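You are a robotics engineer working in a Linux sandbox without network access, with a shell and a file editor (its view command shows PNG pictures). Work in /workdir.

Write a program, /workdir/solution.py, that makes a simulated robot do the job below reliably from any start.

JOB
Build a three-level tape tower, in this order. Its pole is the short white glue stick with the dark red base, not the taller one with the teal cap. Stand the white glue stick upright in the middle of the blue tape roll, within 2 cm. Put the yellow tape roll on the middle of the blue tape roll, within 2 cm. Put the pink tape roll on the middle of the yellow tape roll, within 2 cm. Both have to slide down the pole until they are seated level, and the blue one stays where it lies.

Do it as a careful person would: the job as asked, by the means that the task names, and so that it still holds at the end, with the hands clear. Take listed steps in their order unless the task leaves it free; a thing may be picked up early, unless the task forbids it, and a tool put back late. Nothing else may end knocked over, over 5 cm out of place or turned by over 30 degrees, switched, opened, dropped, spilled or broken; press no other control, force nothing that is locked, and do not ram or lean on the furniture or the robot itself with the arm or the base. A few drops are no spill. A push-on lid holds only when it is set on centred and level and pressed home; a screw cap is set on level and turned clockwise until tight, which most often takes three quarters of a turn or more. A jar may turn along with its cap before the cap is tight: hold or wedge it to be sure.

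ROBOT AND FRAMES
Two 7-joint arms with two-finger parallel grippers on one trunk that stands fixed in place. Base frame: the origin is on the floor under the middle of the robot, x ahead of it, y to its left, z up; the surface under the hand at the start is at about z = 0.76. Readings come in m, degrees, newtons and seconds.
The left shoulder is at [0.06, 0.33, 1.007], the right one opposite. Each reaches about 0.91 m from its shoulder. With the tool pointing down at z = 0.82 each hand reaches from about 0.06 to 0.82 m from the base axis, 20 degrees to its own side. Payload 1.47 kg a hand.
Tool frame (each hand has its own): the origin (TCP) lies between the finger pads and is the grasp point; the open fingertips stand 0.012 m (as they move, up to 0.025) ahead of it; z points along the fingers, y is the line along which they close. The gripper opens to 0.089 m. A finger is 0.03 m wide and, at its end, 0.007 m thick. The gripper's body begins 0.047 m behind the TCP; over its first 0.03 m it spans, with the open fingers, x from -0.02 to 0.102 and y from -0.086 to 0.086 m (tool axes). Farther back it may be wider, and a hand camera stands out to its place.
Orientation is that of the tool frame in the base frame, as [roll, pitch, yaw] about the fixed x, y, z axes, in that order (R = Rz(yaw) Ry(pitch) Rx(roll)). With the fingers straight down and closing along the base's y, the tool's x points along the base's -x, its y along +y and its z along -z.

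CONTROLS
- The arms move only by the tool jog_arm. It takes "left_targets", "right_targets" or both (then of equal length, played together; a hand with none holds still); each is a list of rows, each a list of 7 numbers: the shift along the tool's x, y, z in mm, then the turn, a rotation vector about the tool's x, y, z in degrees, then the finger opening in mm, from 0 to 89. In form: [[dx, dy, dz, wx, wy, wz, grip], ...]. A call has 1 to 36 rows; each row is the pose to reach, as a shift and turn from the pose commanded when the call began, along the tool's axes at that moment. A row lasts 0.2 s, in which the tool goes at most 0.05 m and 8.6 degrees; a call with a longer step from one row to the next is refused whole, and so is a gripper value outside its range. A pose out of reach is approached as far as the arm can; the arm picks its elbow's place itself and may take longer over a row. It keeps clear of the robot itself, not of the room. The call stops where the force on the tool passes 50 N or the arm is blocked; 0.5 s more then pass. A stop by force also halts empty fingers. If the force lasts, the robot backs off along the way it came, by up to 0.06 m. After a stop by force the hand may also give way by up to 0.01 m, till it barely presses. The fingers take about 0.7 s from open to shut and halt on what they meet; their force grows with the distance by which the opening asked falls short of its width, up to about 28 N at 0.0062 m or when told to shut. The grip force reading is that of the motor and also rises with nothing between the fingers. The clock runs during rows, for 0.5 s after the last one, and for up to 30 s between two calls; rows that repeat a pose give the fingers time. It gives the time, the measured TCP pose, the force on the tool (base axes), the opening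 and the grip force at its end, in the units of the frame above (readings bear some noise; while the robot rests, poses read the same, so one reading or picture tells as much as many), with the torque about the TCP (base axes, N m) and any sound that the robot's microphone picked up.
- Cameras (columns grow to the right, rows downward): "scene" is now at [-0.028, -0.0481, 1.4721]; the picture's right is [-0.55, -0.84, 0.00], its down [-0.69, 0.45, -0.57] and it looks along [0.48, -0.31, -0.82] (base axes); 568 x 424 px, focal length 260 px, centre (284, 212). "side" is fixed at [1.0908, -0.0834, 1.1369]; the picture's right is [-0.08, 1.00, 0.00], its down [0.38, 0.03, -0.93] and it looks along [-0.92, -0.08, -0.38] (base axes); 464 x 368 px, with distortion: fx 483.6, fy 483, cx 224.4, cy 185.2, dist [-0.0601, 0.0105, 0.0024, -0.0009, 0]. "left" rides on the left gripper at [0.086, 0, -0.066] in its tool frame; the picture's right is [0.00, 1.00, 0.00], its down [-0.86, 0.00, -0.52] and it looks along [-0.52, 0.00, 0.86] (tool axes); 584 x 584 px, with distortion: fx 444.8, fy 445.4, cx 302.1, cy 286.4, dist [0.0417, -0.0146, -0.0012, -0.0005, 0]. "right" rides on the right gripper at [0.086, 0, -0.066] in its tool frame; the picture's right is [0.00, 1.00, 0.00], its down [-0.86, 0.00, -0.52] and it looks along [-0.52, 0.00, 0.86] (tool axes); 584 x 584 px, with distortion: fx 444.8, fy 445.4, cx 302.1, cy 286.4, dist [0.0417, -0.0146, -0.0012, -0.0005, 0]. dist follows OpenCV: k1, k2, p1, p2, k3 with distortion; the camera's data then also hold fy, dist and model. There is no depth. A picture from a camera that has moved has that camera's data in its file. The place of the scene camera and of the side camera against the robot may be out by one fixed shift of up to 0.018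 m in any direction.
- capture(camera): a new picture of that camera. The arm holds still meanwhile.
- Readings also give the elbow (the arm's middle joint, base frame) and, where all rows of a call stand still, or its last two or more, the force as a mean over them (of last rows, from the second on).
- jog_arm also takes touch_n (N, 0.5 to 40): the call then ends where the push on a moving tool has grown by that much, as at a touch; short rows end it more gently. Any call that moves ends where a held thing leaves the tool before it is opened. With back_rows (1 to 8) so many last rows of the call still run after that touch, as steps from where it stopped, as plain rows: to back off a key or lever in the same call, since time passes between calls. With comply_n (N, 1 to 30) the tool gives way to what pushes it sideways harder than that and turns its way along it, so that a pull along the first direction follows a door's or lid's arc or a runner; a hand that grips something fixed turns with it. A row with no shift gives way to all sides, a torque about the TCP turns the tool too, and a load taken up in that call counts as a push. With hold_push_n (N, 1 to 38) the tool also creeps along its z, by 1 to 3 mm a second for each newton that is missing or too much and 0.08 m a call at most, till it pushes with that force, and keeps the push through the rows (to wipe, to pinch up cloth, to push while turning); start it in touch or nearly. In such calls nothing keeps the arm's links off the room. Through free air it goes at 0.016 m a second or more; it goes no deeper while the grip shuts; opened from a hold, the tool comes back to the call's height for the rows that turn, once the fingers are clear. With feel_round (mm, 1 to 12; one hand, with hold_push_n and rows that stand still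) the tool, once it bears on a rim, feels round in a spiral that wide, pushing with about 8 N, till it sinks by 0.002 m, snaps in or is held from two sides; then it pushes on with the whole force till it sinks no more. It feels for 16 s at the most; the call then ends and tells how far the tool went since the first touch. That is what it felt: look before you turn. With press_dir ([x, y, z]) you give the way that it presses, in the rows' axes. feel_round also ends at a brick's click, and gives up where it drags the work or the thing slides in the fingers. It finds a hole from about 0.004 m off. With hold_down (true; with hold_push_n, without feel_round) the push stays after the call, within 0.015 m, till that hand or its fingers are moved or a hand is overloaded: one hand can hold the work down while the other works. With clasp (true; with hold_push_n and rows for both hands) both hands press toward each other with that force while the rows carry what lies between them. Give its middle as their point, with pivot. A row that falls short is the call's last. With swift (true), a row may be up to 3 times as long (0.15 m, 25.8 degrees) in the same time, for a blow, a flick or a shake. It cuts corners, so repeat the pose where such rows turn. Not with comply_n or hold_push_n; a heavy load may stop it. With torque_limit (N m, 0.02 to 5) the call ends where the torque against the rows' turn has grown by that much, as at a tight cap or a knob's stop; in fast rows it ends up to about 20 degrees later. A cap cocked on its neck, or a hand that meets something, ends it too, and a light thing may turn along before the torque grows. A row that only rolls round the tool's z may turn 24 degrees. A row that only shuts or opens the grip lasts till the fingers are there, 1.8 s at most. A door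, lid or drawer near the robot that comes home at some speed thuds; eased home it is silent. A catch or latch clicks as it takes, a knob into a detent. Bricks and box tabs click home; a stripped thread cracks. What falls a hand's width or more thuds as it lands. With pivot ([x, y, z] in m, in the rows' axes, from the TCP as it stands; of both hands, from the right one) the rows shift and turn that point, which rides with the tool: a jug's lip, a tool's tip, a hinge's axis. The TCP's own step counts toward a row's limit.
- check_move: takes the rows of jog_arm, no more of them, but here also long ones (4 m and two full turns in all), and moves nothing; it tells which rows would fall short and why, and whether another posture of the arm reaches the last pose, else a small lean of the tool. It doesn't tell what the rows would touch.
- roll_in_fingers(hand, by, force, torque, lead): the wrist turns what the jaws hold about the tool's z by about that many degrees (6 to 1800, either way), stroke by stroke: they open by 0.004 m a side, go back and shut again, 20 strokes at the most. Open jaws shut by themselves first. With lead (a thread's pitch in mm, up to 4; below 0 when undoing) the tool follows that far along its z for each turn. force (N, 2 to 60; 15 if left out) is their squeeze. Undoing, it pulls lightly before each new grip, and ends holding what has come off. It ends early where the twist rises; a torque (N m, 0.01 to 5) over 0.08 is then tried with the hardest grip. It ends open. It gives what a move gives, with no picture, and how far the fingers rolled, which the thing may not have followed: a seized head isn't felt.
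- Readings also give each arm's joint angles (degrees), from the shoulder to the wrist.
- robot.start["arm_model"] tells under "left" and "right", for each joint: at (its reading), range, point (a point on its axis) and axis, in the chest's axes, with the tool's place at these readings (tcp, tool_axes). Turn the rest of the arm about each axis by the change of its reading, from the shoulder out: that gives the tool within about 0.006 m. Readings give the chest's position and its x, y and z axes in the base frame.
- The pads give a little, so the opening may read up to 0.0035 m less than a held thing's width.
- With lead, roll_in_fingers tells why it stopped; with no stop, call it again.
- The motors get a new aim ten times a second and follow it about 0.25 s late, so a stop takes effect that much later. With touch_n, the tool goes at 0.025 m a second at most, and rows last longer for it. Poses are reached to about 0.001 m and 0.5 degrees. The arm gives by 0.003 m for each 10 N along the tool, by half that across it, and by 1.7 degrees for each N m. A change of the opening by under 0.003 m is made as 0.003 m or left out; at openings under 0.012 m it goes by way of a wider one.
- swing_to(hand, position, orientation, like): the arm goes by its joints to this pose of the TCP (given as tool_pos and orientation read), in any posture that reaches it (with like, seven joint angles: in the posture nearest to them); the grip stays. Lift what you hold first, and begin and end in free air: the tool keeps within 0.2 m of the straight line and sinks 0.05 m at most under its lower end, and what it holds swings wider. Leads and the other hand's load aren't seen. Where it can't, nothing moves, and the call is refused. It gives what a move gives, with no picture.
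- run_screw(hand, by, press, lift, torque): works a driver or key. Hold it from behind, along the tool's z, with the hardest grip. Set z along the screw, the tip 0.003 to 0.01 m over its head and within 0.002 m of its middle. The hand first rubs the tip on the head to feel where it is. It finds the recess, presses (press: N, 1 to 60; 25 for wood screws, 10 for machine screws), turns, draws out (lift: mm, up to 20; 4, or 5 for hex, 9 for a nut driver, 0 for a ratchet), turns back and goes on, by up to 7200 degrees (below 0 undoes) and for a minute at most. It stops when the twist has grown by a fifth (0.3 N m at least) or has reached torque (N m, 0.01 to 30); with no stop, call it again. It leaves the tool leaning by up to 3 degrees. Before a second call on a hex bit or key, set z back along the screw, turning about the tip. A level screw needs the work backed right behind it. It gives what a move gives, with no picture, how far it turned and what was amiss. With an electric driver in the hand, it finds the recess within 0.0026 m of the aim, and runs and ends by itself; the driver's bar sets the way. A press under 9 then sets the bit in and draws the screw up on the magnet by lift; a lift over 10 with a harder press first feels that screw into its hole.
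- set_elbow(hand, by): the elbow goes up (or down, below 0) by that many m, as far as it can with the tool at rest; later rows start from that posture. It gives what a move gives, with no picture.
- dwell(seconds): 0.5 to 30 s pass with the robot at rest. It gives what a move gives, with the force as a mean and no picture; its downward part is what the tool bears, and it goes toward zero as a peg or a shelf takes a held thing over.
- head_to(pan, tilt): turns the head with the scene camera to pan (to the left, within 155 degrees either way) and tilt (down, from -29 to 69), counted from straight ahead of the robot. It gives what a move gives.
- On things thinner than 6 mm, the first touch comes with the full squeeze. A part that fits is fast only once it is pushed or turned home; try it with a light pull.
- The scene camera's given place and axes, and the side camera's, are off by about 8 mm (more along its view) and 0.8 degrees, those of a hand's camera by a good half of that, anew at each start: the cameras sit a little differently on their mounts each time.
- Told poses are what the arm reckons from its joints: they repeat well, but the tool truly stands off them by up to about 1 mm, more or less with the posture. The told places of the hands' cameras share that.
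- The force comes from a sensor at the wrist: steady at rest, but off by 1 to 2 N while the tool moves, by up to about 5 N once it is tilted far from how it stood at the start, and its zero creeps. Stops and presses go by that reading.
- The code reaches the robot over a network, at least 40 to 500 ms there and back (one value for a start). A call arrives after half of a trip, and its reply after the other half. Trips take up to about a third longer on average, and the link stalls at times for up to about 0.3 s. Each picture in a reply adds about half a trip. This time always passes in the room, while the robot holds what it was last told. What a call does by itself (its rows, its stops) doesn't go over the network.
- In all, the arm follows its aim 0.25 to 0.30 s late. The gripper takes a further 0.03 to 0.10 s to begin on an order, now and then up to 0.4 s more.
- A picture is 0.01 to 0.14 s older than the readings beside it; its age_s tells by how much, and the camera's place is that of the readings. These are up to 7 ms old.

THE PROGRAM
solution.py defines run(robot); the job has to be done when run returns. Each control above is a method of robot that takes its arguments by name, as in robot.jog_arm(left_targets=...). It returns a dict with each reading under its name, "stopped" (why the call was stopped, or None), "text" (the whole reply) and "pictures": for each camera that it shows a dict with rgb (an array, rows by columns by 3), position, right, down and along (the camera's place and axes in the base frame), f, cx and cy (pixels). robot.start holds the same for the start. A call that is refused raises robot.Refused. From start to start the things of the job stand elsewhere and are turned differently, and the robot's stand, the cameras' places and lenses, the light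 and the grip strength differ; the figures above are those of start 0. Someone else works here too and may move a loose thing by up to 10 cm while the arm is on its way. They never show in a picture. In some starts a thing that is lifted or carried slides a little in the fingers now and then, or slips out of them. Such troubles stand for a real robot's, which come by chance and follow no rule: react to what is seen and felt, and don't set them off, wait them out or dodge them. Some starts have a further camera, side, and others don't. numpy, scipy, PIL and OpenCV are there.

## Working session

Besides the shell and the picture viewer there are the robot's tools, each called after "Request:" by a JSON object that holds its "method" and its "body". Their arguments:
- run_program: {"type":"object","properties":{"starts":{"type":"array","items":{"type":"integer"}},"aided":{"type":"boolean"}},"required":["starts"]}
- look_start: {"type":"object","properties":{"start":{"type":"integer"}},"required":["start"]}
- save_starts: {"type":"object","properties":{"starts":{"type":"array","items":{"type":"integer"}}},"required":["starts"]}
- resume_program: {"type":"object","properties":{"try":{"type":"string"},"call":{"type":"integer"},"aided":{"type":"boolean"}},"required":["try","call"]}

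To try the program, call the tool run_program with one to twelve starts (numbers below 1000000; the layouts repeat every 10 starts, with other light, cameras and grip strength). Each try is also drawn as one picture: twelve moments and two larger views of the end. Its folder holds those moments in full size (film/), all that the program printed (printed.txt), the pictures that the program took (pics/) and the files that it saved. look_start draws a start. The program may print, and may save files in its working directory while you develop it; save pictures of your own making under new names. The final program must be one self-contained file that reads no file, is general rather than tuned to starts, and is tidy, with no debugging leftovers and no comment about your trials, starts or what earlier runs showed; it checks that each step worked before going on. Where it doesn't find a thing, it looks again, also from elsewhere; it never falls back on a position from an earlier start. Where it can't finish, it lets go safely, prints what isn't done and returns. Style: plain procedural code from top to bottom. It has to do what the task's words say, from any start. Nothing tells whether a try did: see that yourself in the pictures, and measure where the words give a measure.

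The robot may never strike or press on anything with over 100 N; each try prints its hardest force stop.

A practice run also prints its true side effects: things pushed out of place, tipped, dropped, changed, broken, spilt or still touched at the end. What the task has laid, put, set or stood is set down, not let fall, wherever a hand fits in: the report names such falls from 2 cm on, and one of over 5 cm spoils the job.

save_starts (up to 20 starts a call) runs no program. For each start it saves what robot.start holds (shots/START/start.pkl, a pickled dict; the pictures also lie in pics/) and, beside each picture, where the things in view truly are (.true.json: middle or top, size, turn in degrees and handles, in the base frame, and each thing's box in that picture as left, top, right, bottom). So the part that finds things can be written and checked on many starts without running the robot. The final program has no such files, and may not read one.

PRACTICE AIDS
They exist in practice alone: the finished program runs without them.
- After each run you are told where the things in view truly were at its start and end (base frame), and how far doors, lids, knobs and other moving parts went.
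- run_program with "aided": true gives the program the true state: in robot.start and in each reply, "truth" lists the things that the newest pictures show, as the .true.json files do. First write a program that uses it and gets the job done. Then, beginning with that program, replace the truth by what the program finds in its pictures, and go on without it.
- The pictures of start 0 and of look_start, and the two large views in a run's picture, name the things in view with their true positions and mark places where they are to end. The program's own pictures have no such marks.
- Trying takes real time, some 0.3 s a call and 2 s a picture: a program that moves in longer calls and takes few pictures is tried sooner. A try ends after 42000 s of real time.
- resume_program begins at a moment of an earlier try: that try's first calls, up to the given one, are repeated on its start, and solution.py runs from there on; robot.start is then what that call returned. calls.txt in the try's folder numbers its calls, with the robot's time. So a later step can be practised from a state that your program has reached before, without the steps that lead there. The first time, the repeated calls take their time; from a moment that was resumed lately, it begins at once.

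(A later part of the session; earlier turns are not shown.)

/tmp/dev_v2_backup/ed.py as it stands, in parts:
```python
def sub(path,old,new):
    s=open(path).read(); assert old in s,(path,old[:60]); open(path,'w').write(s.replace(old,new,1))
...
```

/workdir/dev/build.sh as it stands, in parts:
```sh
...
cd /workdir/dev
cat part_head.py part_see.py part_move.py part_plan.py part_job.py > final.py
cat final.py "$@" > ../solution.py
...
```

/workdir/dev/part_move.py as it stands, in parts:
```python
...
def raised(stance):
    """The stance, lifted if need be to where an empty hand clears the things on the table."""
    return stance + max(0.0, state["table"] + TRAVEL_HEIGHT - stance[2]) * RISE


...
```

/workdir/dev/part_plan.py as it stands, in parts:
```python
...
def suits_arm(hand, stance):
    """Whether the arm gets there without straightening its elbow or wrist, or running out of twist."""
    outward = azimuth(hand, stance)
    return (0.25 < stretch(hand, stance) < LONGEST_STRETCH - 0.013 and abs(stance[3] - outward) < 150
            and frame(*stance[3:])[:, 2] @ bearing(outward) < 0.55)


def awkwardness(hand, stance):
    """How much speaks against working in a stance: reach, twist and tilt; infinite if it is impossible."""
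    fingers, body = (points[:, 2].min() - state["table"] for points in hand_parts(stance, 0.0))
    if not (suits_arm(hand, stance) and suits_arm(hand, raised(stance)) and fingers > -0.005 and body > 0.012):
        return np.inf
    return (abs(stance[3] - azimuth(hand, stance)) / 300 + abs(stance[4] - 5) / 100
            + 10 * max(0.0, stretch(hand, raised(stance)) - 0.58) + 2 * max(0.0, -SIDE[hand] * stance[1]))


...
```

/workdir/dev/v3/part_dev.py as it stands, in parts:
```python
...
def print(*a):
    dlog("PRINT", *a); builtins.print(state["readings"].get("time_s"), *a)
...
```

```bash
cd /workdir/dev; cat > e2.py <<'EOF'
from ed import *
P='part_plan.py'
sub(P,'''    if not (suits_arm(hand, stance) and suits_arm(hand, raised(stance)) and fingers > -0.005 and body > 0.012):
''','''    clears_table = fingers > -0.005 and body > 0.012 and -45 < stance[4] < 68
    if not (clears_table and suits_arm(hand, stance) and suits_arm(hand, raised(stance))):
''')
EOF
python3 e2.py && ./build.sh part_dev.py part_fault.py mode.py; cat mode.py
(python3 t12.py 0 008_start10 008_start11 008_start12 007_start3 008_start14 > /tmp/a.txt & python3 t12.py 1 008_start15 008_start16 008_start17 008_start18 008_start19 > /tmp/b.txt; wait); cat /tmp/a.txt /tmp/b.txt
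```

```text
1071 final.py
MODE = "lay"
008_start10 [ 0.51 -0.3 ] ['r:up(-89,60)>(0,-30) c0.7', 'tower']
008_start11 [0.69 0.12] ['l:lay(30,10)>(-89,10) c0.5', 'l:up(92,60)>(78,-30) c0.8', 'tower']
008_start11 [0.75 0.21] ['NOPLAN']
008_start12 [ 0.63 -0.06] ['r:up(-69,60)>(-98,-30) c0.9', 'tower']
007_start3 [ 0.51 -0.18] ['r:up(-57,-30)>(62,60) c1.1', 'tower']
008_start14 [0.54 0.03] ['r:up(85,60)>(78,-30) c0.9', 'tower']
Counter({2: 20, 3: 19, 'bad': 1}) plan time max 2.5 mean 0.7
008_start15 [ 0.69 -0.06] ['r:lay(-41,20)>(90,20) c0.6', 'r:up(-92,60)>(-78,-30) c0.8', 'tower']
008_start16 [ 0.63 -0.24] ['r:lay(-89,30)>(95,30) c0.8', 'r:up(-92,60)>(0,-30) c0.7', 'tower']
008_start17 [ 0.48 -0.24] ['r:lay(70,0)>(91,0) c0.5', 'r:up(-88,-30)>(-83,60) c1.3', 'tower']
008_start18 [0.54 0.21] ['r:up(141,-30)>(62,60) c1.4', 'tower']
008_start19 [ 0.57 -0.06] ['r:up(89,60)>(78,-30) c0.8', 'tower']
Counter({2: 23, 3: 17}) plan time max 2.5 mean 0.6
```

Request:
{"method": "run_program", "body": {"starts": [60,63,69,62], "aided": true}}

```text
start 60: the program ran to its end; ended at 233 s after 140 calls; force stops 0; side effects: none; picture: runs/017_start60/film.png
truly, at the start (base frame, m): empty glue stick middle [0.588, -0.257, 0.797], turned 156.0 degrees; white craft table top [0.85, 0.3, 0.76], turned -90.0 degrees; yellow washi tape middle [0.519, -0.156, 0.767], turned -119.0 degrees; blue washi tape middle [0.628, -0.16, 0.767], turned -90.0 degrees; pink washi tape middle [0.436, -0.076, 0.767], turned 11.0 degrees; green washi tape middle [0.57, 0.075, 0.767], turned -90.0 degrees; black ink pad lid middle [0.716, -0.435, 0.773], turned -74.0 degrees; black ink pad middle [0.716, -0.435, 0.767], turned -74.0 degrees; teal ink pad lid middle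 [0.707, -0.331, 0.773], turned -85.0 degrees; teal ink pad middle [0.707, -0.331, 0.767], turned -85.0 degrees; ink blending tool middle [0.72, -0.15, 0.797], turned -90.0 degrees; coral ink pad lid middle [0.712, -0.232, 0.773], turned -97.0 degrees; paste spatula middle [0.791, -0.072, 0.769], turned 6.0 degrees; coral ink pad middle [0.712, -0.232, 0.767], turned -97.0 degrees; leaf stamp middle [0.808, -0.472, 0.771], turned -10.0 degrees; amen stamp middle [0.788, -0.312, 0.771], turned -99.0 degrees
truly, at the end (base frame, m): empty glue stick middle [0.627, -0.161, 0.797], turned 70.0 degrees; white craft table top [0.85, 0.3, 0.76], turned -90.0 degrees; yellow washi tape middle [0.628, -0.161, 0.782], turned -122.0 degrees; blue washi tape middle [0.628, -0.16, 0.767], turned -90.0 degrees; pink washi tape middle [0.628, -0.161, 0.797], turned 14.0 degrees; black ink pad lid middle [0.716, -0.435, 0.773], turned -74.0 degrees; black ink pad middle [0.716, -0.435, 0.767], turned -74.0 degrees; teal ink pad lid middle [0.707, -0.331, 0.773], turned -85.0 degrees; teal ink pad middle [0.707, -0.331, 0.767], turned -85.0 degrees; coral ink pad lid middle [0.712, -0.232, 0.773], turned -97.0 degrees
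70.9 Setback: made-up drop
233.2 The tower stands.

start 63: the program ran to its end; ended at 697 s after 382 calls; force stops 0; side effects: none; picture: runs/017_start63/film.png
truly, at the start (base frame, m): empty glue stick middle [0.722, 0.013, 0.797], turned 82.0 degrees; white craft table top [0.85, 0.3, 0.76], turned -90.0 degrees; yellow washi tape middle [0.659, 0.199, 0.767], turned -13.0 degrees; blue washi tape middle [0.681, 0.098, 0.767], turned -90.0 degrees; pink washi tape middle [0.472, -0.087, 0.767], turned 173.0 degrees; green washi tape middle [0.483, 0.22, 0.767], turned -90.0 degrees; ink blending tool middle [0.72, -0.15, 0.797], turned -90.0 degrees; coral ink pad lid middle [0.712, -0.232, 0.773], turned -97.0 degrees; coral ink pad middle [0.712, -0.232, 0.767], turned -97.0 degrees; paste spatula middle [0.792, -0.072, 0.769], turned 6.0 degrees; teal ink pad lid middle [0.707, -0.331, 0.773], turned -85.0 degrees; teal ink pad middle [0.707, -0.331, 0.767], turned -85.0 degrees
truly, at the end (base frame, m): empty glue stick middle [0.681, 0.098, 0.797], turned -63.0 degrees; white craft table top [0.85, 0.3, 0.76], turned -90.0 degrees; yellow washi tape middle [0.683, 0.097, 0.782], turned -41.0 degrees; blue washi tape middle [0.681, 0.098, 0.767], turned -90.0 degrees; pink washi tape middle [0.682, 0.098, 0.797], turned -137.0 degrees; green washi tape middle [0.483, 0.22, 0.767], turned -90.0 degrees; black ink pad lid middle [0.716, -0.435, 0.773], turned -74.0 degrees; heart print wing cutout middle [0.7, 0.531, 0.761], its own corners [[0.685, 0.552, 0.76], [0.676, 0.52, 0.761], [0.713, 0.497, 0.765], [0.727, 0.557, 0.76]], 100% lying open; black ink pad middle [0.716, -0.435, 0.767], turned -74.0 degrees; teal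 ink pad lid middle [0.707, -0.331, 0.773], turned -85.0 degrees; seven-leaf sprig cutout middle [0.709, 0.558, 0.762], its own corners [[0.682, 0.576, 0.763], [0.691, 0.55, 0.762], [0.727, 0.541, 0.762], [0.736, 0.563, 0.762]], 100% lying open; small lace butterfly middle [0.715, 0.54, 0.762], its own corners [[0.691, 0.56, 0.761], [0.691, 0.52, 0.762], [0.736, 0.511, 0.763], [0.741, 0.565, 0.761]], 100% lying open; teal ink pad middle [0.707, -0.331, 0.767], turned -85.0 degrees; long rose cutout middle [0.734, 0.548, 0.761], its own corners [[0.693, 0.576, 0.761], [0.721, 0.531, 0.761], [0.78, 0.526, 0.761], [0.716, 0.581, 0.761]], 100% lying open; spotted lace butterfly middle [0.746, 0.552, 0.763], its own corners [[0.724, 0.572, 0.763], [0.724, 0.532, 0.763], [0.765, 0.514, 0.763], [0.765, 0.59, 0.763]], 100% lying open; jar lid middle [0.785, 0.423, 0.809], turned -78.0 degrees
92.8 Setback: the glue stick has slipped in the fingers
160.6 Setback: made-up drop
251.1 Setback: the glue stick has slipped in the fingers
696.7 The tower stands.

start 69: the program ran to its end; ended at 317 s after 171 calls; force stops 0; side effects: none; picture: runs/017_start69/film.png
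truly, at the start (base frame, m): empty glue stick middle [0.782, 0.144, 0.797], turned 174.0 degrees; white craft table top [0.95, 0.3, 0.76], turned -90.0 degrees; yellow washi tape middle [0.555, 0.347, 0.767], turned -49.0 degrees; blue washi tape middle [0.712, 0.007, 0.767], turned -90.0 degrees; pink washi tape middle [0.631, -0.175, 0.767], turned -129.0 degrees; green washi tape middle [0.67, 0.286, 0.767], turned -90.0 degrees
truly, at the end (base frame, m): empty glue stick middle [0.712, 0.006, 0.797], turned 61.0 degrees; white craft table top [0.95, 0.3, 0.76], turned -90.0 degrees; yellow washi tape middle [0.714, 0.006, 0.782], turned -57.0 degrees; blue washi tape middle [0.712, 0.007, 0.767], turned -90.0 degrees; pink washi tape middle [0.712, 0.007, 0.797], turned -117.0 degrees; green washi tape middle [0.67, 0.286, 0.767], turned -90.0 degrees
90.3 Setback: made-up drop
316.5 The tower stands.

start 62: the program ran to its end; ended at 352 s after 176 calls; force stops 0; side effects: none; picture: runs/017_start62/film.png
truly, at the start (base frame, m): empty glue stick middle [0.575, 0.0, 0.797], turned 17.0 degrees; white craft table top [0.9, 0.25, 0.76], turned -90.0 degrees; yellow washi tape middle [0.68, 0.194, 0.767], turned 91.0 degrees; blue washi tape middle [0.491, 0.173, 0.767], turned -90.0 degrees; pink washi tape middle [0.496, -0.029, 0.767], turned -177.0 degrees; green washi tape middle [0.62, 0.335, 0.767], turned -90.0 degrees; ink blending tool middle [0.77, -0.2, 0.797], turned -90.0 degrees; coral ink pad lid middle [0.762, -0.282, 0.773], turned -97.0 degrees; coral ink pad middle [0.762, -0.282, 0.767], turned -97.0 degrees; paste spatula middle [0.841, -0.122, 0.769], turned 6.0 degrees
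truly, at the end (base frame, m): empty glue stick middle [0.492, 0.171, 0.797], turned 44.0 degrees; white craft table top [0.9, 0.25, 0.76], turned -90.0 degrees; yellow washi tape middle [0.492, 0.171, 0.782], turned 84.0 degrees; blue washi tape middle [0.491, 0.173, 0.767], turned -90.0 degrees; pink washi tape middle [0.491, 0.171, 0.797], turned -116.0 degrees; green washi tape middle [0.62, 0.335, 0.767], turned -90.0 degrees; heart print wing cutout middle [0.75, 0.481, 0.761], its own corners [[0.735, 0.502, 0.76], [0.726, 0.47, 0.761], [0.763, 0.447, 0.765], [0.777, 0.507, 0.76]], 100% lying open; teal ink pad lid middle [0.757, -0.381, 0.773], turned -85.0 degrees; black ink pad lid middle [0.766, -0.485, 0.773], turned -74.0 degrees; seven-leaf sprig cutout middle [0.759, 0.508, 0.762], its own corners [[0.732, 0.526, 0.763], [0.741, 0.499, 0.762], [0.777, 0.491, 0.762], [0.786, 0.513, 0.762]], 100% lying open; teal ink pad middle [0.757, -0.381, 0.767], turned -85.0 degrees; black ink pad middle [0.766, -0.485, 0.767], turned -74.0 degrees; small lace butterfly middle [0.765, 0.49, 0.762], its own corners [[0.741, 0.51, 0.761], [0.741, 0.469, 0.762], [0.786, 0.461, 0.763], [0.791, 0.514, 0.761]], 100% lying open
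84.3 Setback: made-up drop
118.9 Setback: the glue stick is not to be seen under the hand
351.8 The tower stands.
```

```bash
cd /workdir/runs; grep -E "plan|PRINT|SWING|lower| pic .*locate" 017_start63/detail.txt | sed -e 's/\[(.stick., \(\[[^]]*\], [0-9]*\)).*/stick \1/' | cut -c1-200; echo; grep -E -B3 -A3 "PRINT" 017_start62/detail.txt | cut -c1-220 | sed -n 8,16p;  grep -E "plan|SWING" 017_start62/detail.txt | cut -c1-200
```

```text
 #47 pic 20 next_step>transfer>locate>look_at stick [0.722, 0.013, 0.797], 0
* plan ['stick'] -> ['left', [0.718, 0.0154, 0.8191, -25.5506, 20.0], [[-0.0157, -0.0, 0.0566], [0.342, 0.0, -0.9397]], None, 'arr'] 0.2s
PRINT Setback: the glue stick has slipped in the fingers
* lower ['left', 'stick'] -> 0.0013 4.9s
 #81 pic 32 next_step>transfer>locate>look_at stick [0.723, 0.014, 0.797], 0
* plan ['stick'] -> ['left', [0.7191, 0.0166, 0.8191, -25.4323, 20.0], [[-0.0157, 0.0, 0.0566], [0.342, 0.0, -0.9397]], None, 'arr'] 0.2s
PRINT Setback: made-up drop
 #131 pic 51 next_step>transfer>locate>look_at stick [0.687, 0.036, 0.77], 90
* plan ['stick'] -> ['left', [0.6902, 0.0395, 0.7915, 47.302, 20.0], [[-0.0148, -0.0, 0.0276], [0.342, 0.0, -0.9397]], [0.51, 0.03, 0.7605], [-90, 90]] 1.3s
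PRINT Setback: the glue stick has slipped in the fingers
  SWING #169 309.8 right [-64 -22  83 108  22  76 -18] -> [ 23   0   7 108   0  72   0] [0.4709, -0.0892, 1.02] [-179.9, 0.1, 30.1] None 'time_s: 309.8\nleft_tool_pos: [0.3997, 0.4596, 1.0029]\nleft_o
 #182 pic 70 next_step>transfer>locate>look_at stick [0.646, 0.035, 0.77], 90
* plan ['stick'] -> ['left', [0.6528, 0.0376, 0.7902, 18.2999, 10.0], [[-0.0117, -0.0, 0.028], [0.1736, 0.0, -0.9848]], [0.52, 0.0239, 0.7605], [-90, 90]] 1.3s
* lower ['left', 'stick'] -> -0.0003 5.0s
 #219 pic 81 next_step>transfer>locate>look_at stick [0.525, 0.022, 0.77], 90
* plan ['stick'] -> ['left', [0.5143, 0.0059, 0.7904, 56.1202, 50.0], [[0.0206, 0.0, 0.0562], [-0.6428, -0.0, -0.766]], [0.5251, 0.0219, 0.7605], 'arr'] 0.4s
* lower ['left', 'stick'] -> -0.0003 4.4s
 #256 pic 92 next_step>transfer>locate>look_at stick [0.524, 0.02, 0.797], 0
* plan ['stick'] -> ['left', [0.5222, 0.0219, 0.8197, -33.6885, 10.0], [[-0.008, -0.0, 0.0587], [0.1736, 0.0, -0.9848]], None, 'arr'] 0.2s
* lower ['left', 'stick'] -> 0.0002 4.7s
  SWING #292 539.0 right [-63  21  72  97 -20  77  15] -> [-1  8  0 98  0 74  0] [0.5797, -0.3402, 1.0208] [-180.0, 0.0, -1.0] None 'time_s: 539.0\nleft_tool_pos: [0.4006, 0.46, 1.0019]\nleft_orientat
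 #301 pic 106 next_step>transfer>locate>look_at stick [0.681, 0.098, 0.797], 0
* plan ['yellow'] -> ['left', [0.6573, 0.1998, 0.7886, -12.2991, 10.0], [[-0.0029, 0.0, 0.028], [0.1736, 0.0, -0.9848]], None, 'arr'] 0.2s
* lower ['left', 'yellow'] -> -0.0019 8.5s
 #343 pic 120 next_step>transfer>locate>look_at stick [0.681, 0.098, 0.797], 0
* plan ['pink'] -> ['left', [0.4709, -0.0852, 0.7886, -45.299, 10.0], [[-0.0029, -0.0, 0.028], [0.1736, 0.0, -0.9848]], None, 'arr'] 0.2s
* lower ['left', 'pink'] -> -0.0011 9.6s
PRINT The tower stands.

--
* fit_tipped ['stick'] -> [[[0.5621, 0.1063, 0.7696], [0.9618, -0.2738, 0.0]], 0.3165] 1.5s
* note_things ['stick'] -> [] 1.7s
    where {'stick': [0.5835, 0.0278, 0.7696, [-0.9806, 0.196, 0.0]], 'blue': [0.4904, 0.1733, 0.7601], 'yellow': [0.6718, 0.193, 0.76], 'pink': [0.4942, -0.03, 0.7601], 'green': [0.6128, 0.3289, 0.76]} ['blue']
PRINT Setback: the glue stick is not to be seen under the hand
  #54 122.7 r n4 [0.5321 0.038  0.9002] [180  30 169] j [  4  26  46 108 -60  52 -85] o 0.0309 F [0.3, 1.0, -0.5]  
  #55 127.7 r n21 [ 0.4303 -0.3448  0.977 ] [-180    7   22] j [-27 -15  24 129   3  72 -28] o 0.0309 F [0.2, 0.4, -0.6]  
  #56 129.9 r n7 [ 0.3995 -0.4599  1.0001] [-180    0  -21] j [-38 -23  15 133   6  69  -6] o 0.0309 F [0.2, 0.7, -0.5]  
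--
* plan ['stick'] -> ['left', [0.5748, 0.0006, 0.8195, -32.6114, 0.0], [[0.0, 0.0, 0.0594], [0.0, 0.0, -1.0]], None, 'arr'] 1.4s
* plan ['stick'] -> ['right', [0.5318, 0.0381, 0.7916, 168.695, -30.0], [[-0.0346, -0.0, 0.0454], [0.866, 0.0, -0.5]], [0.5472, 0.035, 0.7601], 'arr'] 0.3s
  SWING #48 108.0 left [ 118   19 -144  124   12   72  -10] -> [-20 -15   0 124   0  71   0] [0.4332, 0.4732, 1.0202] [-179.9, -0.1, 21.2] None 'time_s: 108.0\nleft_tool_pos: [0.4332, 0.4732, 1.0202]\
* plan ['stick'] -> ['left', [0.5265, 0.1166, 0.7875, -15.4424, 0.0], [[0.009, 0.0, 0.0274], [0.0, 0.0, -1.0]], [0.57, 0.09, 0.7601], [-90, 90]] 1.9s
* plan ['stick'] -> ['left', [0.5771, 0.1089, 0.7877, -115.988, 60.0], [[0.013, -0.0, 0.059], [-0.5, 0.0, -0.866]], [0.5681, 0.0903, 0.7601], 'arr'] 0.4s
* plan ['stick'] -> ['left', [0.5667, 0.0914, 0.8193, -25.2189, 10.0], [[-0.008, -0.0, 0.0587], [0.1736, 0.0, -0.9848]], None, 'arr'] 1.8s
* plan ['yellow'] -> ['left', [0.6778, 0.1948, 0.7881, -12.3407, 10.0], [[-0.0029, -0.0, 0.028], [0.1736, 0.0, -0.9848]], None, 'arr'] 0.8s
* plan ['pink'] -> ['left', [0.4943, -0.0297, 0.7859, -19.633, 0.0], [[0.0, 0.0, 0.0258], [0.0, 0.0, -1.0]], None, 'arr'] 0.4s
```

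```bash
cd /workdir/runs; grep -vE "^\* (fit_tipped)" 017_start63/detail.txt | sed -n 1,75p | sed -e 's/\[(.stick., \(\[[^]]*\], [0-9]*\)).*/stick \1/' | cut -c1-210 | grep -v where; echo ------; grep -vE "^\* (fit_tipped)" 017_start62/detail.txt | sed -e 's/\[(.stick., \(\[[^]]*\], [0-9]*\)).*/stick \1/' | cut -c1-200 | awk '/made-up/{f=1} f' | grep -v where | head -32
```

```text
  #1 4.9 r n21 [ 0.4127 -0.3682  1.0026] [-180    0   31] j [ -3 -24  -2 134  -1  70 -37] o 0.0888 F [-0.2, 0.1, 0.2]  
  #2 7.2 r n8 [ 0.4004 -0.4606  0.9999] [-180    0  -21] j [-17 -21  -4 133  -1  69   1] o 0.0888 F [-0.3, 0.0, 0.2]  
  #3 12.1 l n21 [0.5634 0.1781 1.0574] [-180  -22  -38] j [ 26  -6 -12 115   9  51 -28] o 0.0888 F [0.1, -0.2, 0.1]  
  #4 13.5 l n4 [0.5856 0.1734 1.0601] [180 -25 -16] j [ 25  -5  -8 116  -1  44   1] o 0.0888 F [-0.6, 0.1, 0.1]  
 #5 pic 0 succeeds>next_step>calibrate>look_at stick [0.722, 0.013, 0.797], 0
* note_things [] -> ['stick', 'blue', 'yellow', 'green'] 0.2s
  #6 17.9 l n15 [0.4856 0.2232 0.8997] [ 180    0 -114] j [  25   -1  -11  130    0   51 -100] o 0.0888 F [-0.3, -0.4, 0.2]  
 #7 pic 1 succeeds>next_step>calibrate stick [0.722, 0.013, 0.797], 0
* note_things [] -> ['green'] 0.2s
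  #8 20.8 l n9 [0.4461 0.2264 0.9705] [-180    0  -55] j [ 26 -14 -10 131  -3  63 -38] o 0.0888 F [0.1, -0.2, 0.2]  
 #9 pic 2 succeeds>next_step>calibrate stick [0.722, 0.013, 0.797], 0
* note_things [] -> ['green'] 0.1s
  #10 23.5 l n8 [0.4767 0.2211 0.8999] [180 -20 -14] j [ 19 -13  -4 150  -2  23   1] o 0.0888 F [-0.1, -0.1, -0.2]  
 #11 pic 3 succeeds>next_step>calibrate stick [0.722, 0.013, 0.797], 0
* note_things [] -> ['green'] 0.1s
  #12 27.2 l n13 [0.4884 0.2232 0.8997] [-180    0   66] j [  9   0   5 129   0  52  80] o 0.0888 F [0.2, -0.3, 0.1]  
 #13 pic 4 succeeds>next_step>calibrate stick [0.722, 0.013, 0.797], 0
* note_things [] -> ['pink', 'green'] 0.2s
* solve_mount [] -> [[0.0028, 0.0068, -0.001, -0.0112, -0.0012, -0.001], np.float64(0.7605), np.float64(1.497)] 0.1s
  #14 30.7 l n11 [0.3997 0.4605 1.    ] [180   0  21] j [ -1 -23 -18 133  -7  69   6] o 0.0888 F [0.1, -0.3, 0.3]  
  #15 34.0 r n13 [ 0.5856 -0.1729  1.0591] [180 -25  17] j [  2  -5  15 116   1  44  -1] o 0.0888 F [-0.3, -0.4, -0.3]  
 #16 pic 5 succeeds>next_step>calibrate>look_at stick [0.722, 0.013, 0.797], 0
* note_things [] -> ['stick'] 0.2s
  #17 36.6 r n7 [ 0.5866 -0.0081  1.0612] [-180  -25   32] j [ 11   9  22 101  -5  46   3] o 0.0888 F [-0.2, -0.4, -0.1]  
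 #18 pic 6 succeeds>next_step>calibrate>look_at stick [0.722, 0.013, 0.797], 0
* note_things [] -> ['stick', 'blue', 'yellow', 'pink'] 0.3s
  #19 40.9 r n15 [ 0.4695 -0.09    0.9007] [-180    0  -70] j [ 17   6  14 122  -2  53 101] o 0.0888 F [0.0, 0.2, 0.1]  
 #20 pic 7 succeeds>next_step>calibrate stick [0.722, 0.013, 0.797], 0
* note_things [] -> ['blue', 'green'] 0.2s
  #21 43.9 r n9 [ 0.4355 -0.1095  0.9704] [-180    0  -10] j [ 16  -7  13 124   2  63  38] o 0.0888 F [-0.2, 0.0, 0.0]  
 #22 pic 8 succeeds>next_step>calibrate stick [0.722, 0.013, 0.797], 0
* note_things [] -> [] 0.0s
  #23 46.3 r n7 [ 0.461  -0.0956  0.9005] [180 -20  30] j [ 20  -7  10 143   2  23  -1] o 0.0888 F [-0.3, -0.1, -0.2]  
 #24 pic 9 succeeds>next_step>calibrate stick [0.722, 0.013, 0.797], 0
* note_things [] -> ['pink'] 0.1s
  #25 49.8 r n12 [ 0.4713 -0.0902  0.9007] [180   0 110] j [ 23   5   7 122  -1  52 -79] o 0.0888 F [-0.1, 0.2, 0.0]  
 #26 pic 10 succeeds>next_step>calibrate stick [0.722, 0.013, 0.797], 0
* note_things [] -> [] 0.1s
* solve_mount [] -> [[0.0002, 0.0005, -0.0004, -0.0041, -0.0037, 0.0022], np.float64(0.7604), np.float64(2.0386)] 0.1s
  #27 54.3 r n17 [ 0.5855 -0.3404  1.0607] [180 -23  -1] j [  3  -8  -4 118  -1  47   1] o 0.0888 F [-0.3, -0.3, -0.2]  
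 #28 pic 11 succeeds>next_step>calibrate>look_at stick [0.722, 0.013, 0.797], 0
* note_things [] -> ['pink'] 0.5s
  #29 57.6 r n10 [ 0.4662 -0.1062  1.061 ] [-180  -18   29] j [ 17 -17  10 124   4  55  -3] o 0.0888 F [-0.1, -0.5, -0.2]  
 #30 pic 12 succeeds>next_step>calibrate>look_at stick [0.722, 0.013, 0.797], 0
* note_things [] -> [] 0.0s
  #31 61.4 r n14 [ 0.4005 -0.4607  0.9999] [180   0 -21] j [ -8 -22 -12 133  -5  69   4] o 0.0888 F [-0.1, 0.0, 0.0]  
  #32 64.2 l n10 [0.4656 0.2291 0.9001] [180 -14 -14] j [ 17 -13  -3 147  -1  33   1] o 0.0888 F [0.0, -0.3, 0.5]  
 #33 pic 13 succeeds>next_step>inspect_tower>look_at stick [0.722, 0.013, 0.797], 0
* read_tower [3] -> False 0.0s
  #34 66.5 l n7 [0.4678 0.2293 1.061 ] [180 -14 -14] j [ 19 -22  -4 127  -2  61   2] o 0.0888 F [-0.3, -0.3, 0.4]  
 #35 pic 14 succeeds>next_step>inspect_tower>look_at stick [0.722, 0.013, 0.797], 0
* read_tower [3] -> False 0.0s
  #36 68.7 l n6 [0.4653 0.3019 0.93  ] [-180  -13   -4] j [ 13 -18  -9 146  -4  40   3] o 0.0888 F [0.2, -0.5, 0.5]  
 #37 pic 15 succeeds>next_step>inspect_tower>look_at stick [0.722, 0.013, 0.797], 0
* read_tower [3] -> False 0.0s
  #38 71.3 l n8 [0.4673 0.1065 0.9305] [180 -18 -28] j [ 26  -9   3 139   1  32   0] o 0.0888 F [0.1, -0.1, 0.3]  
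 #39 pic 16 succeeds>next_step>inspect_tower>look_at stick [0.722, 0.013, 0.797], 0
* read_tower [3] -> False 0.0s
------
PRINT Setback: made-up drop
  #40 88.8 l n2 [5.449e-01 5.000e-04 8.375e-01] [180 -38   5] j [ 88  33 -52 124 -22   9  73] o 0.0887 F [0.2, -1.5, 1.9]  
  #41 90.8 l n6 [5.446e-01 5.000e-04 8.999e-01] [180 -38   5] j [ 93  24 -57 123 -25  18  70] o 0.0887 F [0.0, -1.6, 1.6]  
  #42 93.2 l n8 [0.4764 0.1782 0.8998] [-180  -16  -20] j [ 82 -18 -62 143 -30  33  22] o 0.0887 F [0.1, -0.7, 0.6]  
 #43 pic 13 succeeds>next_step>inspect_tower>look_at stick [0.548, 0.034, 0.77], 90
* read_tower [3] -> True 0.1s
  #44 96.3 l n8 [0.5622 0.0089 0.8998] [180 -25 -33] j [ 80  22 -48 118  36  25 -26] o 0.0887 F [0.2, -0.6, 1.0]  
 #45 pic 14 next_step>transfer>locate>look_at stick [0.548, 0.034, 0.77], 90
* note_things ['stick'] -> ['stick', 'pink'] 1.1s
* plan ['stick'] -> ['right', [0.5318, 0.0381, 0.7916, 168.695, -30.0], [[-0.0346, -0.0, 0.0454], [0.866, 0.0, -0.5]], [0.5472, 0.035, 0.7601], 'arr'] 0.3s
  #46 102.6 l n18 [0.3994 0.46   1.0018] [-180    0   21] j [ 121   26 -148  132   15   71  -14] o 0.0887 F [0.0, -0.4, 0.2]  
  #47 104.0 l n3 [0.4342 0.4731 1.0191] [-180    0   21] j [ 118   19 -144  124   12   72  -10] o 0.0887 F [0.0, -0.3, 0.0]  
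  SWING #48 108.0 left [ 118   19 -144  124   12   72  -10] -> [-20 -15   0 124   0  71   0] [0.4332, 0.4732, 1.0202] [-179.9, -0.1, 21.2] None 'time_s: 108.0\nleft_tool_pos: [0.4332, 0.4732, 1.0202]\
  #49 109.5 l n3 [0.4003 0.4599 0.9996] [-180    0   21] j [-20 -22   0 133   0  69   0] o 0.0887 F [0.0, -0.6, 0.0]  
  #50 114.6 r n21 [ 0.4996 -0.0759  0.9225] [-180   23  125] j [ -2  15  45 112 -37  66 -65] o 0.0887 F [0.2, 0.7, -0.5]  
  #51 116.9 r n7 [0.5313 0.0373 0.9002] [180  30 169] j [  5  26  45 108 -60  51 -85] o 0.0887 F [0.0, 1.0, -0.4]  
  #52 118.9 r n6 [0.5322 0.0381 0.8263] [180  30 169] j [  9  33  39 109 -70  47 -76] o 0.0309 F [0.2, 0.9, -0.2]  
 #53 pic 15 succeeds>next_step>transfer>take stick [0.536, 0.113, 0.77], 90
* note_things ['stick'] -> [] 1.7s
PRINT Setback: the glue stick is not to be seen under the hand
  #54 122.7 r n4 [0.5321 0.038  0.9002] [180  30 169] j [  4  26  46 108 -60  52 -85] o 0.0309 F [0.3, 1.0, -0.5]  
  #55 127.7 r n21 [ 0.4303 -0.3448  0.977 ] [-180    7   22] j [-27 -15  24 129   3  72 -28] o 0.0309 F [0.2, 0.4, -0.6]  
  #56 129.9 r n7 [ 0.3995 -0.4599  1.0001] [-180    0  -21] j [-38 -23  15 133   6  69  -6] o 0.0309 F [0.2, 0.7, -0.5]  
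  #57 133.3 l n12 [0.4759 0.1777 0.9017] [180 -16 -20] j [  2 -10  18 144   7  30  -5] o 0.0887 F [0.2, -0.5, 0.6]  
 #58 pic 16 succeeds>next_step>inspect_tower>look_at stick [0.536, 0.113, 0.77], 90
* read_tower [3] -> True 0.1s
  #59 136.1 l n7 [0.5705 0.0359 0.8997] [-180  -25  -30] j [  9  15  21 121 -14  21  10] o 0.0887 F [0.4, -0.8, 0.9]  
 #60 pic 17 next_step>transfer>locate>look_at stick [0.536, 0.113, 0.77], 90
* note_things ['stick'] -> ['stick', 'pink'] 1.5s
* plan ['stick'] -> ['left', [0.5265, 0.1166, 0.7875, -15.4424, 0.0], [[0.009, 0.0, 0.0274], [0.0, 0.0, -1.0]], [0.57, 0.09, 0.7601], [-90, 90]] 1.9s
  #61 141.3 l n5 [0.5262 0.1164 0.9   ] [180   0 -16] j [  6  13  20 114  -5  54  13] o 0.0887 F [-0.1, -0.3, 0.0]  
  #62 143.6 l n7 [0.5268 0.1164 0.8225] [180   0 -16] j [  7  20  18 117  -9  44  16] o 0.0309 F [-0.2, -0.3, 0.1]  
```

```bash
cd /workdir; cat dev/sheet.py; python3 dev/sheet.py runs/017_start63 0,4,5,6,7,8,9,10; cat dev/common.py | head -40
```

```text
import sys,pickle,cv2,numpy as np
def sheet(items,out,size=350,cols=4):
    ims=[]
    for tag,rgb in items:
        im=cv2.resize(np.ascontiguousarray(rgb[...,::-1]),(size,size),interpolation=cv2.INTER_AREA if rgb.shape[0]>size else cv2.INTER_CUBIC)
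        cv2.putText(im,tag,(3,14),0,.45,(0,0,255),1,cv2.LINE_AA); ims.append(im)
    while len(ims)%cols: ims.append(np.zeros_like(ims[0]))
    cv2.imwrite(out,np.vstack([np.hstack(ims[i:i+cols]) for i in range(0,len(ims),cols)]))
if __name__=='__main__':
    L=pickle.load(open(sys.argv[1]+'/log.pkl','rb'))
    idx=[int(a) for a in sys.argv[2].split(',')]
    sheet([(f"{i} {L[i]['tag']}",L[i]['pic']['rgb']) for i in idx],'/workdir/view/a.png')
import pickle,json,glob,numpy as np
def start(i): return pickle.load(open(f'/workdir/shots/{i}/start.pkl','rb'))
def truth(i):
    seen={}
    for j in range(i%10,200,10):
        for f in glob.glob(f'/workdir/shots/{j}/pics/*.true.json'):
            for t in json.load(open(f))['things']: seen.setdefault(t['name'],t)
    return seen
```

View /workdir/view/a.png

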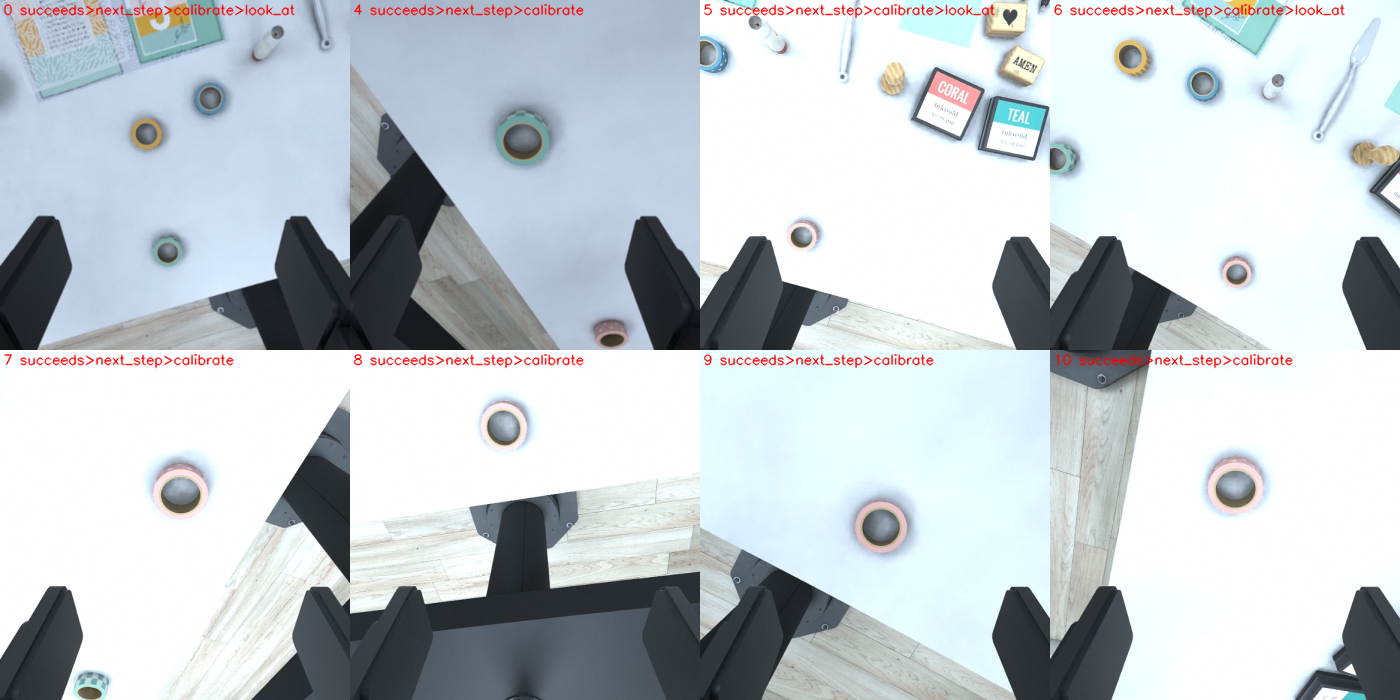

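```bash
cd /workdir/dev; cat > t13.py <<'EOF'
import pickle,glob,numpy as np,cv2
seen=set()
for d in sorted(glob.glob('/workdir/runs/0*/log.pkl')):
    st=d.split('start')[1].split('/')[0]
    if st in seen: continue
    seen.add(st)
    L=pickle.load(open(d,'rb')); line=f'{st:>3}'
    for h in ('left','right'):
        W=[];S=[];Fg=[]
        for e in L:
            if e['hand']!=h or e['opening']<0.085: continue
            rgb=e['pic']['rgb'].astype(np.float32); some=rgb[::4,::4].reshape(-1,3)
            w=np.median(some[some.sum(1)>=np.percentile(some.sum(1),70)],axis=0); W.append(w); S.append((some.max(1)>=253).mean())
            f=np.vstack([rgb[440:520,5:40].reshape(-1,3),rgb[440:520,-40:-5].reshape(-1,3)]); f=f[f.sum(1)<330]
            Fg.append(f.mean(0) if len(f) else [np.nan]*3)
        if not W: continue
        W=np.array(W);S=np.array(S);Fg=np.array(Fg); ok=W.max(1)<250
        c=lambda A:np.log(A[:,[0,2]]/A[:,[1]])
        dd=c(Fg)-c(W)
        line+=f" | {h[0]} G {W[:,1].min():.0f}-{W[:,1].max():.0f} sat {S.max():.2f} cast {np.median(c(W)[ok],0).round(2) if ok.any() else '-'} fing-table {np.nanmedian(dd[ok],0).round(2) if ok.any() else '-'}"
    print(line)
EOF
python3 t13.py 2>/dev/null
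```

```text
  9
  0 | l G 205-205 sat 0.00 cast [-0.    0.06] fing-table [0.   0.01] | r G 184-215 sat 0.00 cast [0.   0.04] fing-table [0.01 0.01]
  1 | l G 196-231 sat 0.02 cast [-0.01  0.05] fing-table [ 0.01 -0.01] | r G 199-223 sat 0.00 cast [-0.03  0.08] fing-table [-0.  0.]
  2 | l G 202-225 sat 0.00 cast [-0.03  0.09] fing-table [0.   0.02] | r G 205-205 sat 0.00 cast [-0.02  0.12] fing-table [0.   0.03]
  3 | l G 193-215 sat 0.01 cast [0.05 0.02] fing-table [ 0.02 -0.01] | r G 222-222 sat 0.00 cast [0.01 0.04] fing-table [ 0.   -0.01]
  4 | l G 229-229 sat 0.00 cast [-0.01  0.05] fing-table [0. 0.] | r G 202-233 sat 0.09 cast [-0.02  0.05] fing-table [0.01 0.  ]
  5 | l G 206-228 sat 0.01 cast [0.01 0.01] fing-table [ 0.01 -0.01] | r G 215-246 sat 0.17 cast [0.03 0.03] fing-table [ 0.02 -0.01]
  6 | l G 204-232 sat 0.01 cast [-0.02  0.04] fing-table [ 0. -0.] | r G 210-238 sat 0.06 cast [-0.01  0.03] fing-table [-0.  0.]
  7 | l G 186-229 sat 0.00 cast [-0.    0.03] fing-table [ 0.02 -0.02] | r G 205-205 sat 0.00 cast [-0.    0.02] fing-table [-0.   -0.01]
  8 | l G 181-214 sat 0.00 cast [-0.01  0.07] fing-table [0.01 0.  ] | r G 193-214 sat 0.00 cast [0.02 0.06] fing-table [0.02 0.01]
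 10 | l G 197-214 sat 0.00 cast [-0.04  0.06] fing-table [-0.01  0.01] | r G 195-221 sat 0.00 cast [-0.02  0.07] fing-table [0.   0.01]
 11 | l G 172-204 sat 0.00 cast [-0.01  0.05] fing-table [ 0.02 -0.01] | r G 204-243 sat 0.18 cast [-0.02  0.04] fing-table [0. 0.]
 12 | l G 187-233 sat 0.01 cast [-0.03  0.05] fing-table [-0. -0.] | r G 214-236 sat 0.10 cast [-0.03  0.05] fing-table [-0.01  0.01]
 14 | l G 219-243 sat 0.03 cast [0. 0.] fing-table [ 0.01 -0.01] | r G 189-208 sat 0.00 cast [-0.01  0.03] fing-table [ 0.01 -0.01]
 15 | l G 203-229 sat 0.06 cast [0.01 0.07] fing-table [0.01 0.01] | r G 208-234 sat 0.03 cast [0.03 0.04] fing-table [ 0.01 -0.  ]
 16 | l G 193-222 sat 0.00 cast [0.   0.02] fing-table [ 0.01 -0.01] | r G 194-227 sat 0.00 cast [0.03 0.01] fing-table [ 0.01 -0.01]
 17 | l G 200-227 sat 0.00 cast [0.02 0.04] fing-table [0.02 0.  ] | r G 202-235 sat 0.00 cast [0.03 0.03] fing-table [ 0.02 -0.  ]
 18 | l G 183-204 sat 0.00 cast [-0.01  0.07] fing-table [0.   0.01] | r G 172-198 sat 0.00 cast [0.05 0.03] fing-table [ 0.02 -0.01]
 19 | l G 186-227 sat 0.00 cast [0.01 0.08] fing-table [0.02 0.01] | r G 190-217 sat 0.00 cast [-0.02  0.08] fing-table [0.   0.02]
 27 | l G 197-253 sat 0.20 cast [0.02 0.  ] fing-table [ 0.02 -0.02] | r G 227-253 sat 0.18 cast [-0.01  0.  ] fing-table [ 0.01 -0.02]
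 21 | l G 220-252 sat 0.59 cast [-0.04  0.08] fing-table [-0.    0.01] | r G 193-225 sat 0.00 cast [-0.05  0.08] fing-table [-0.01  0.01]
 22 | l G 178-210 sat 0.00 cast [0.01 0.06] fing-table [ 0.01 -0.  ] | r G 174-186 sat 0.00 cast [0.07 0.01] fing-table [ 0.04 -0.02]
 24 | l G 217-231 sat 0.00 cast [0.03 0.03] fing-table [0.02 0.01] | r G 212-254 sat 0.42 cast [0.02 0.04] fing-table [0.02 0.01]
 31 | l G 181-207 sat 0.00 cast [-0.01  0.09] fing-table [0.01 0.01] | r G 186-217 sat 0.00 cast [-0.06  0.11] fing-table [-0.01  0.01]
 32 | l G 211-254 sat 0.54 cast [-0.03  0.07] fing-table [0.   0.01] | r G 209-228 sat 0.00 cast [-0.    0.05] fing-table [0.01 0.01]
 36 | l G 176-210 sat 0.00 cast [0.02 0.02] fing-table [ 0.01 -0.01] | r G 215-253 sat 0.44 cast [-0.07  0.05] fing-table [-0.02 -0.  ]
 40 | l G 225-239 sat 0.04 cast [0.03 0.03] fing-table [0.01 0.  ] | r G 197-237 sat 0.12 cast [-0.02  0.05] fing-table [-0.    0.01]
 43 | l G 214-255 sat 0.65 cast [0.02 0.06] fing-table [0.01 0.01] | r G 177-224 sat 0.00 cast [0.02 0.05] fing-table [0.02 0.01]
 45 | l G 208-217 sat 0.00 cast [-0.01  0.06] fing-table [0.   0.02] | r G 209-238 sat 0.37 cast [-0.04  0.1 ] fing-table [-0.    0.03]
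 44 | l G 168-191 sat 0.00 cast [0.02 0.03] fing-table [ 0.02 -0.01] | r G 207-252 sat 0.29 cast [0.03 0.03] fing-table [ 0.01 -0.01]
 47 | l G 209-224 sat 0.00 cast [0.   0.05] fing-table [0.01 0.01] | r G 206-249 sat 0.28 cast [0.03 0.03] fing-table [0.02 0.  ]
 48 | l G 210-249 sat 0.48 cast [-0.04  0.07] fing-table [-0.01  0.03] | r G 217-254 sat 0.40 cast [-0.04  0.05] fing-table [-0.01  0.02]
 49 | l G 230-255 sat 0.71 cast [0.04 0.04] fing-table [0.02 0.  ] | r G 224-250 sat 0.29 cast [-0.    0.03] fing-table [0.01 0.  ]
 50 | l G 212-229 sat 0.05 cast [-0.02  0.06] fing-table [-0.  0.] | r G 179-214 sat 0.00 cast [0.01 0.04] fing-table [0.01 0.  ]
 51 | l G 203-228 sat 0.00 cast [-0.03  0.03] fing-table [ 0.   -0.01] | r G 186-230 sat 0.00 cast [0.   0.02] fing-table [ 0.01 -0.01]
 53 | l G 202-239 sat 0.10 cast [-0.    0.05] fing-table [0.   0.01] | r G 211-233 sat 0.05 cast [-0.02  0.06] fing-table [-0.    0.01]
 56 | l G 169-217 sat 0.01 cast [-0.01  0.09] fing-table [0.01 0.02] | r G 179-232 sat 0.11 cast [-0.01  0.06] fing-table [0.   0.01]
 60 | l G 208-223 sat 0.00 cast [0.01 0.03] fing-table [ 0.02 -0.  ] | r G 189-227 sat 0.00 cast [0.04 0.  ] fing-table [ 0.03 -0.01]
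 61 | l G 197-224 sat 0.03 cast [-0.04  0.1 ] fing-table [-0.    0.03] | r G 200-242 sat 0.27 cast [0.04 0.05] fing-table [0.02 0.02]
 63 | l G 186-234 sat 0.22 cast [-0.08  0.09] fing-table [-0.02  0.02] | r G 255-255 sat 0.86 cast - fing-table -
 69 | l G 180-215 sat 0.00 cast [-0.07  0.08] fing-table [-0.02  0.01] | r G 206-234 sat 0.01 cast [0.01 0.03] fing-table [0.01 0.  ]
 62 | l G 194-224 sat 0.00 cast [-0.02  0.05] fing-table [0.   0.01] | r G 228-255 sat 0.54 cast [-0.04  0.05] fing-table [-0.01  0.02]
```

```bash
cd /workdir/dev; nproc; cat > t14.py <<'EOF'
import pickle,glob,numpy as np,cv2
seen=set(); X=[];Y=[];T=[]
for d in sorted(glob.glob('/workdir/runs/0*/log.pkl')):
    st=d.split('start')[1].split('/')[0]
    if st in seen: continue
    seen.add(st)
    for e in pickle.load(open(d,'rb')):
        rgb=e['pic']['rgb'].astype(np.float32); some=rgb[::4,::4].reshape(-1,3)
        w=np.median(some[some.sum(1)>=np.percentile(some.sum(1),70)],axis=0)
        low=rgb[400::2,::2].reshape(-1,3); dark=low[low.sum(1)<np.percentile(low.sum(1),15)]
        f=dark.mean(0); f2=np.median(low[low.sum(1)<240],0); f3=low[low.sum(1)<240].mean(0)
        if st=='63' and e['hand']=='right' and len(T)<6: T.append((w,f3))
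        if w.max()<245: X.append([np.log(g[[0,2]]/g[1]) for g in (f,f2,f3)]); Y.append(np.log(w[[0,2]]/w[1]))
X=np.array(X);Y=np.array(Y); print(len(Y))
for m in range(3):
    for k in range(2):
        p=np.polyfit(X[:,m,k],Y[:,k],1); r=Y[:,k]-np.polyval(p,X[:,m,k]); r2=Y[:,k]-0.75*X[:,m,k]
        print(m,k,p.round(3),'sd',r.std().round(4),'max',np.abs(r).max().round(3),'| 0.75: mean',r2.mean().round(3),'max',np.abs(r2).max().round(3))
for w,f in T: print(w,f.round(1),np.log(f[[0,2]]/f[1]).round(3))
L=pickle.load(open('/workdir/runs/017_start63/log.pkl','rb')); im=L[7]['pic']['rgb']
print(im[100:104,100:106].reshape(-1,3).T); print(im[236,250:300:2].T)
EOF
python3 t14.py
```

```text
2
1511
0 0 [ 0.633 -0.01 ] sd 0.0061 max 0.043 | 0.75: mean -0.011 max 0.06
0 1 [0.595 0.019] sd 0.0078 max 0.067 | 0.75: mean 0.01 max 0.096
1 0 [ 0.67  -0.009] sd 0.0096 max 0.042 | 0.75: mean -0.009 max 0.054
1 1 [0.549 0.027] sd 0.0132 max 0.063 | 0.75: mean 0.018 max 0.113
2 0 [ 0.599 -0.014] sd 0.0132 max 0.048 | 0.75: mean -0.016 max 0.084
2 1 [0.461 0.032] sd 0.0154 max 0.068 | 0.75: mean 0.021 max 0.135
[255. 255. 255.] [57.4 63.5 68.3] [-0.1    0.073]
[250. 255. 255.] [49.2 54.6 59.1] [-0.104  0.079]
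[255. 255. 255.] [54.5 60.2 64.6] [-0.098  0.072]
[255. 255. 255.] [46.8 51.8 56. ] [-0.103  0.078]
[234. 255. 255.] [45.4 50.2 54.2] [-0.102  0.076]
[255. 255. 255.] [55.4 61.5 66.8] [-0.104  0.081]
[[255 254 255 255 255 255 255 255 254 255 255 255 255 255 255 255 255 255
  255 255 255 255 254 255]
 [254 254 255 255 255 255 255 255 254 255 255 255 255 255 255 255 255 255
  255 255 255 254 255 255]
 [255 255 255 255 255 254 255 255 254 255 255 255 255 255 255 255 255 255
  254 255 255 255 255 255]]
[[212 202 204 245 255 254 254 255 230 230  83 115 113 120 128 138 144 147
  152 149 148 148 152 157 159]
 [231 220 212 224 231 231 230 233 214 221  82 123 124 131 141 150 156 160
  165 162 160 160 164 171 171]
 [251 239 228 232 235 235 235 232 186 188  70 129 135 142 152 162 168 172
  178 174 172 172 176 182 183]]
```

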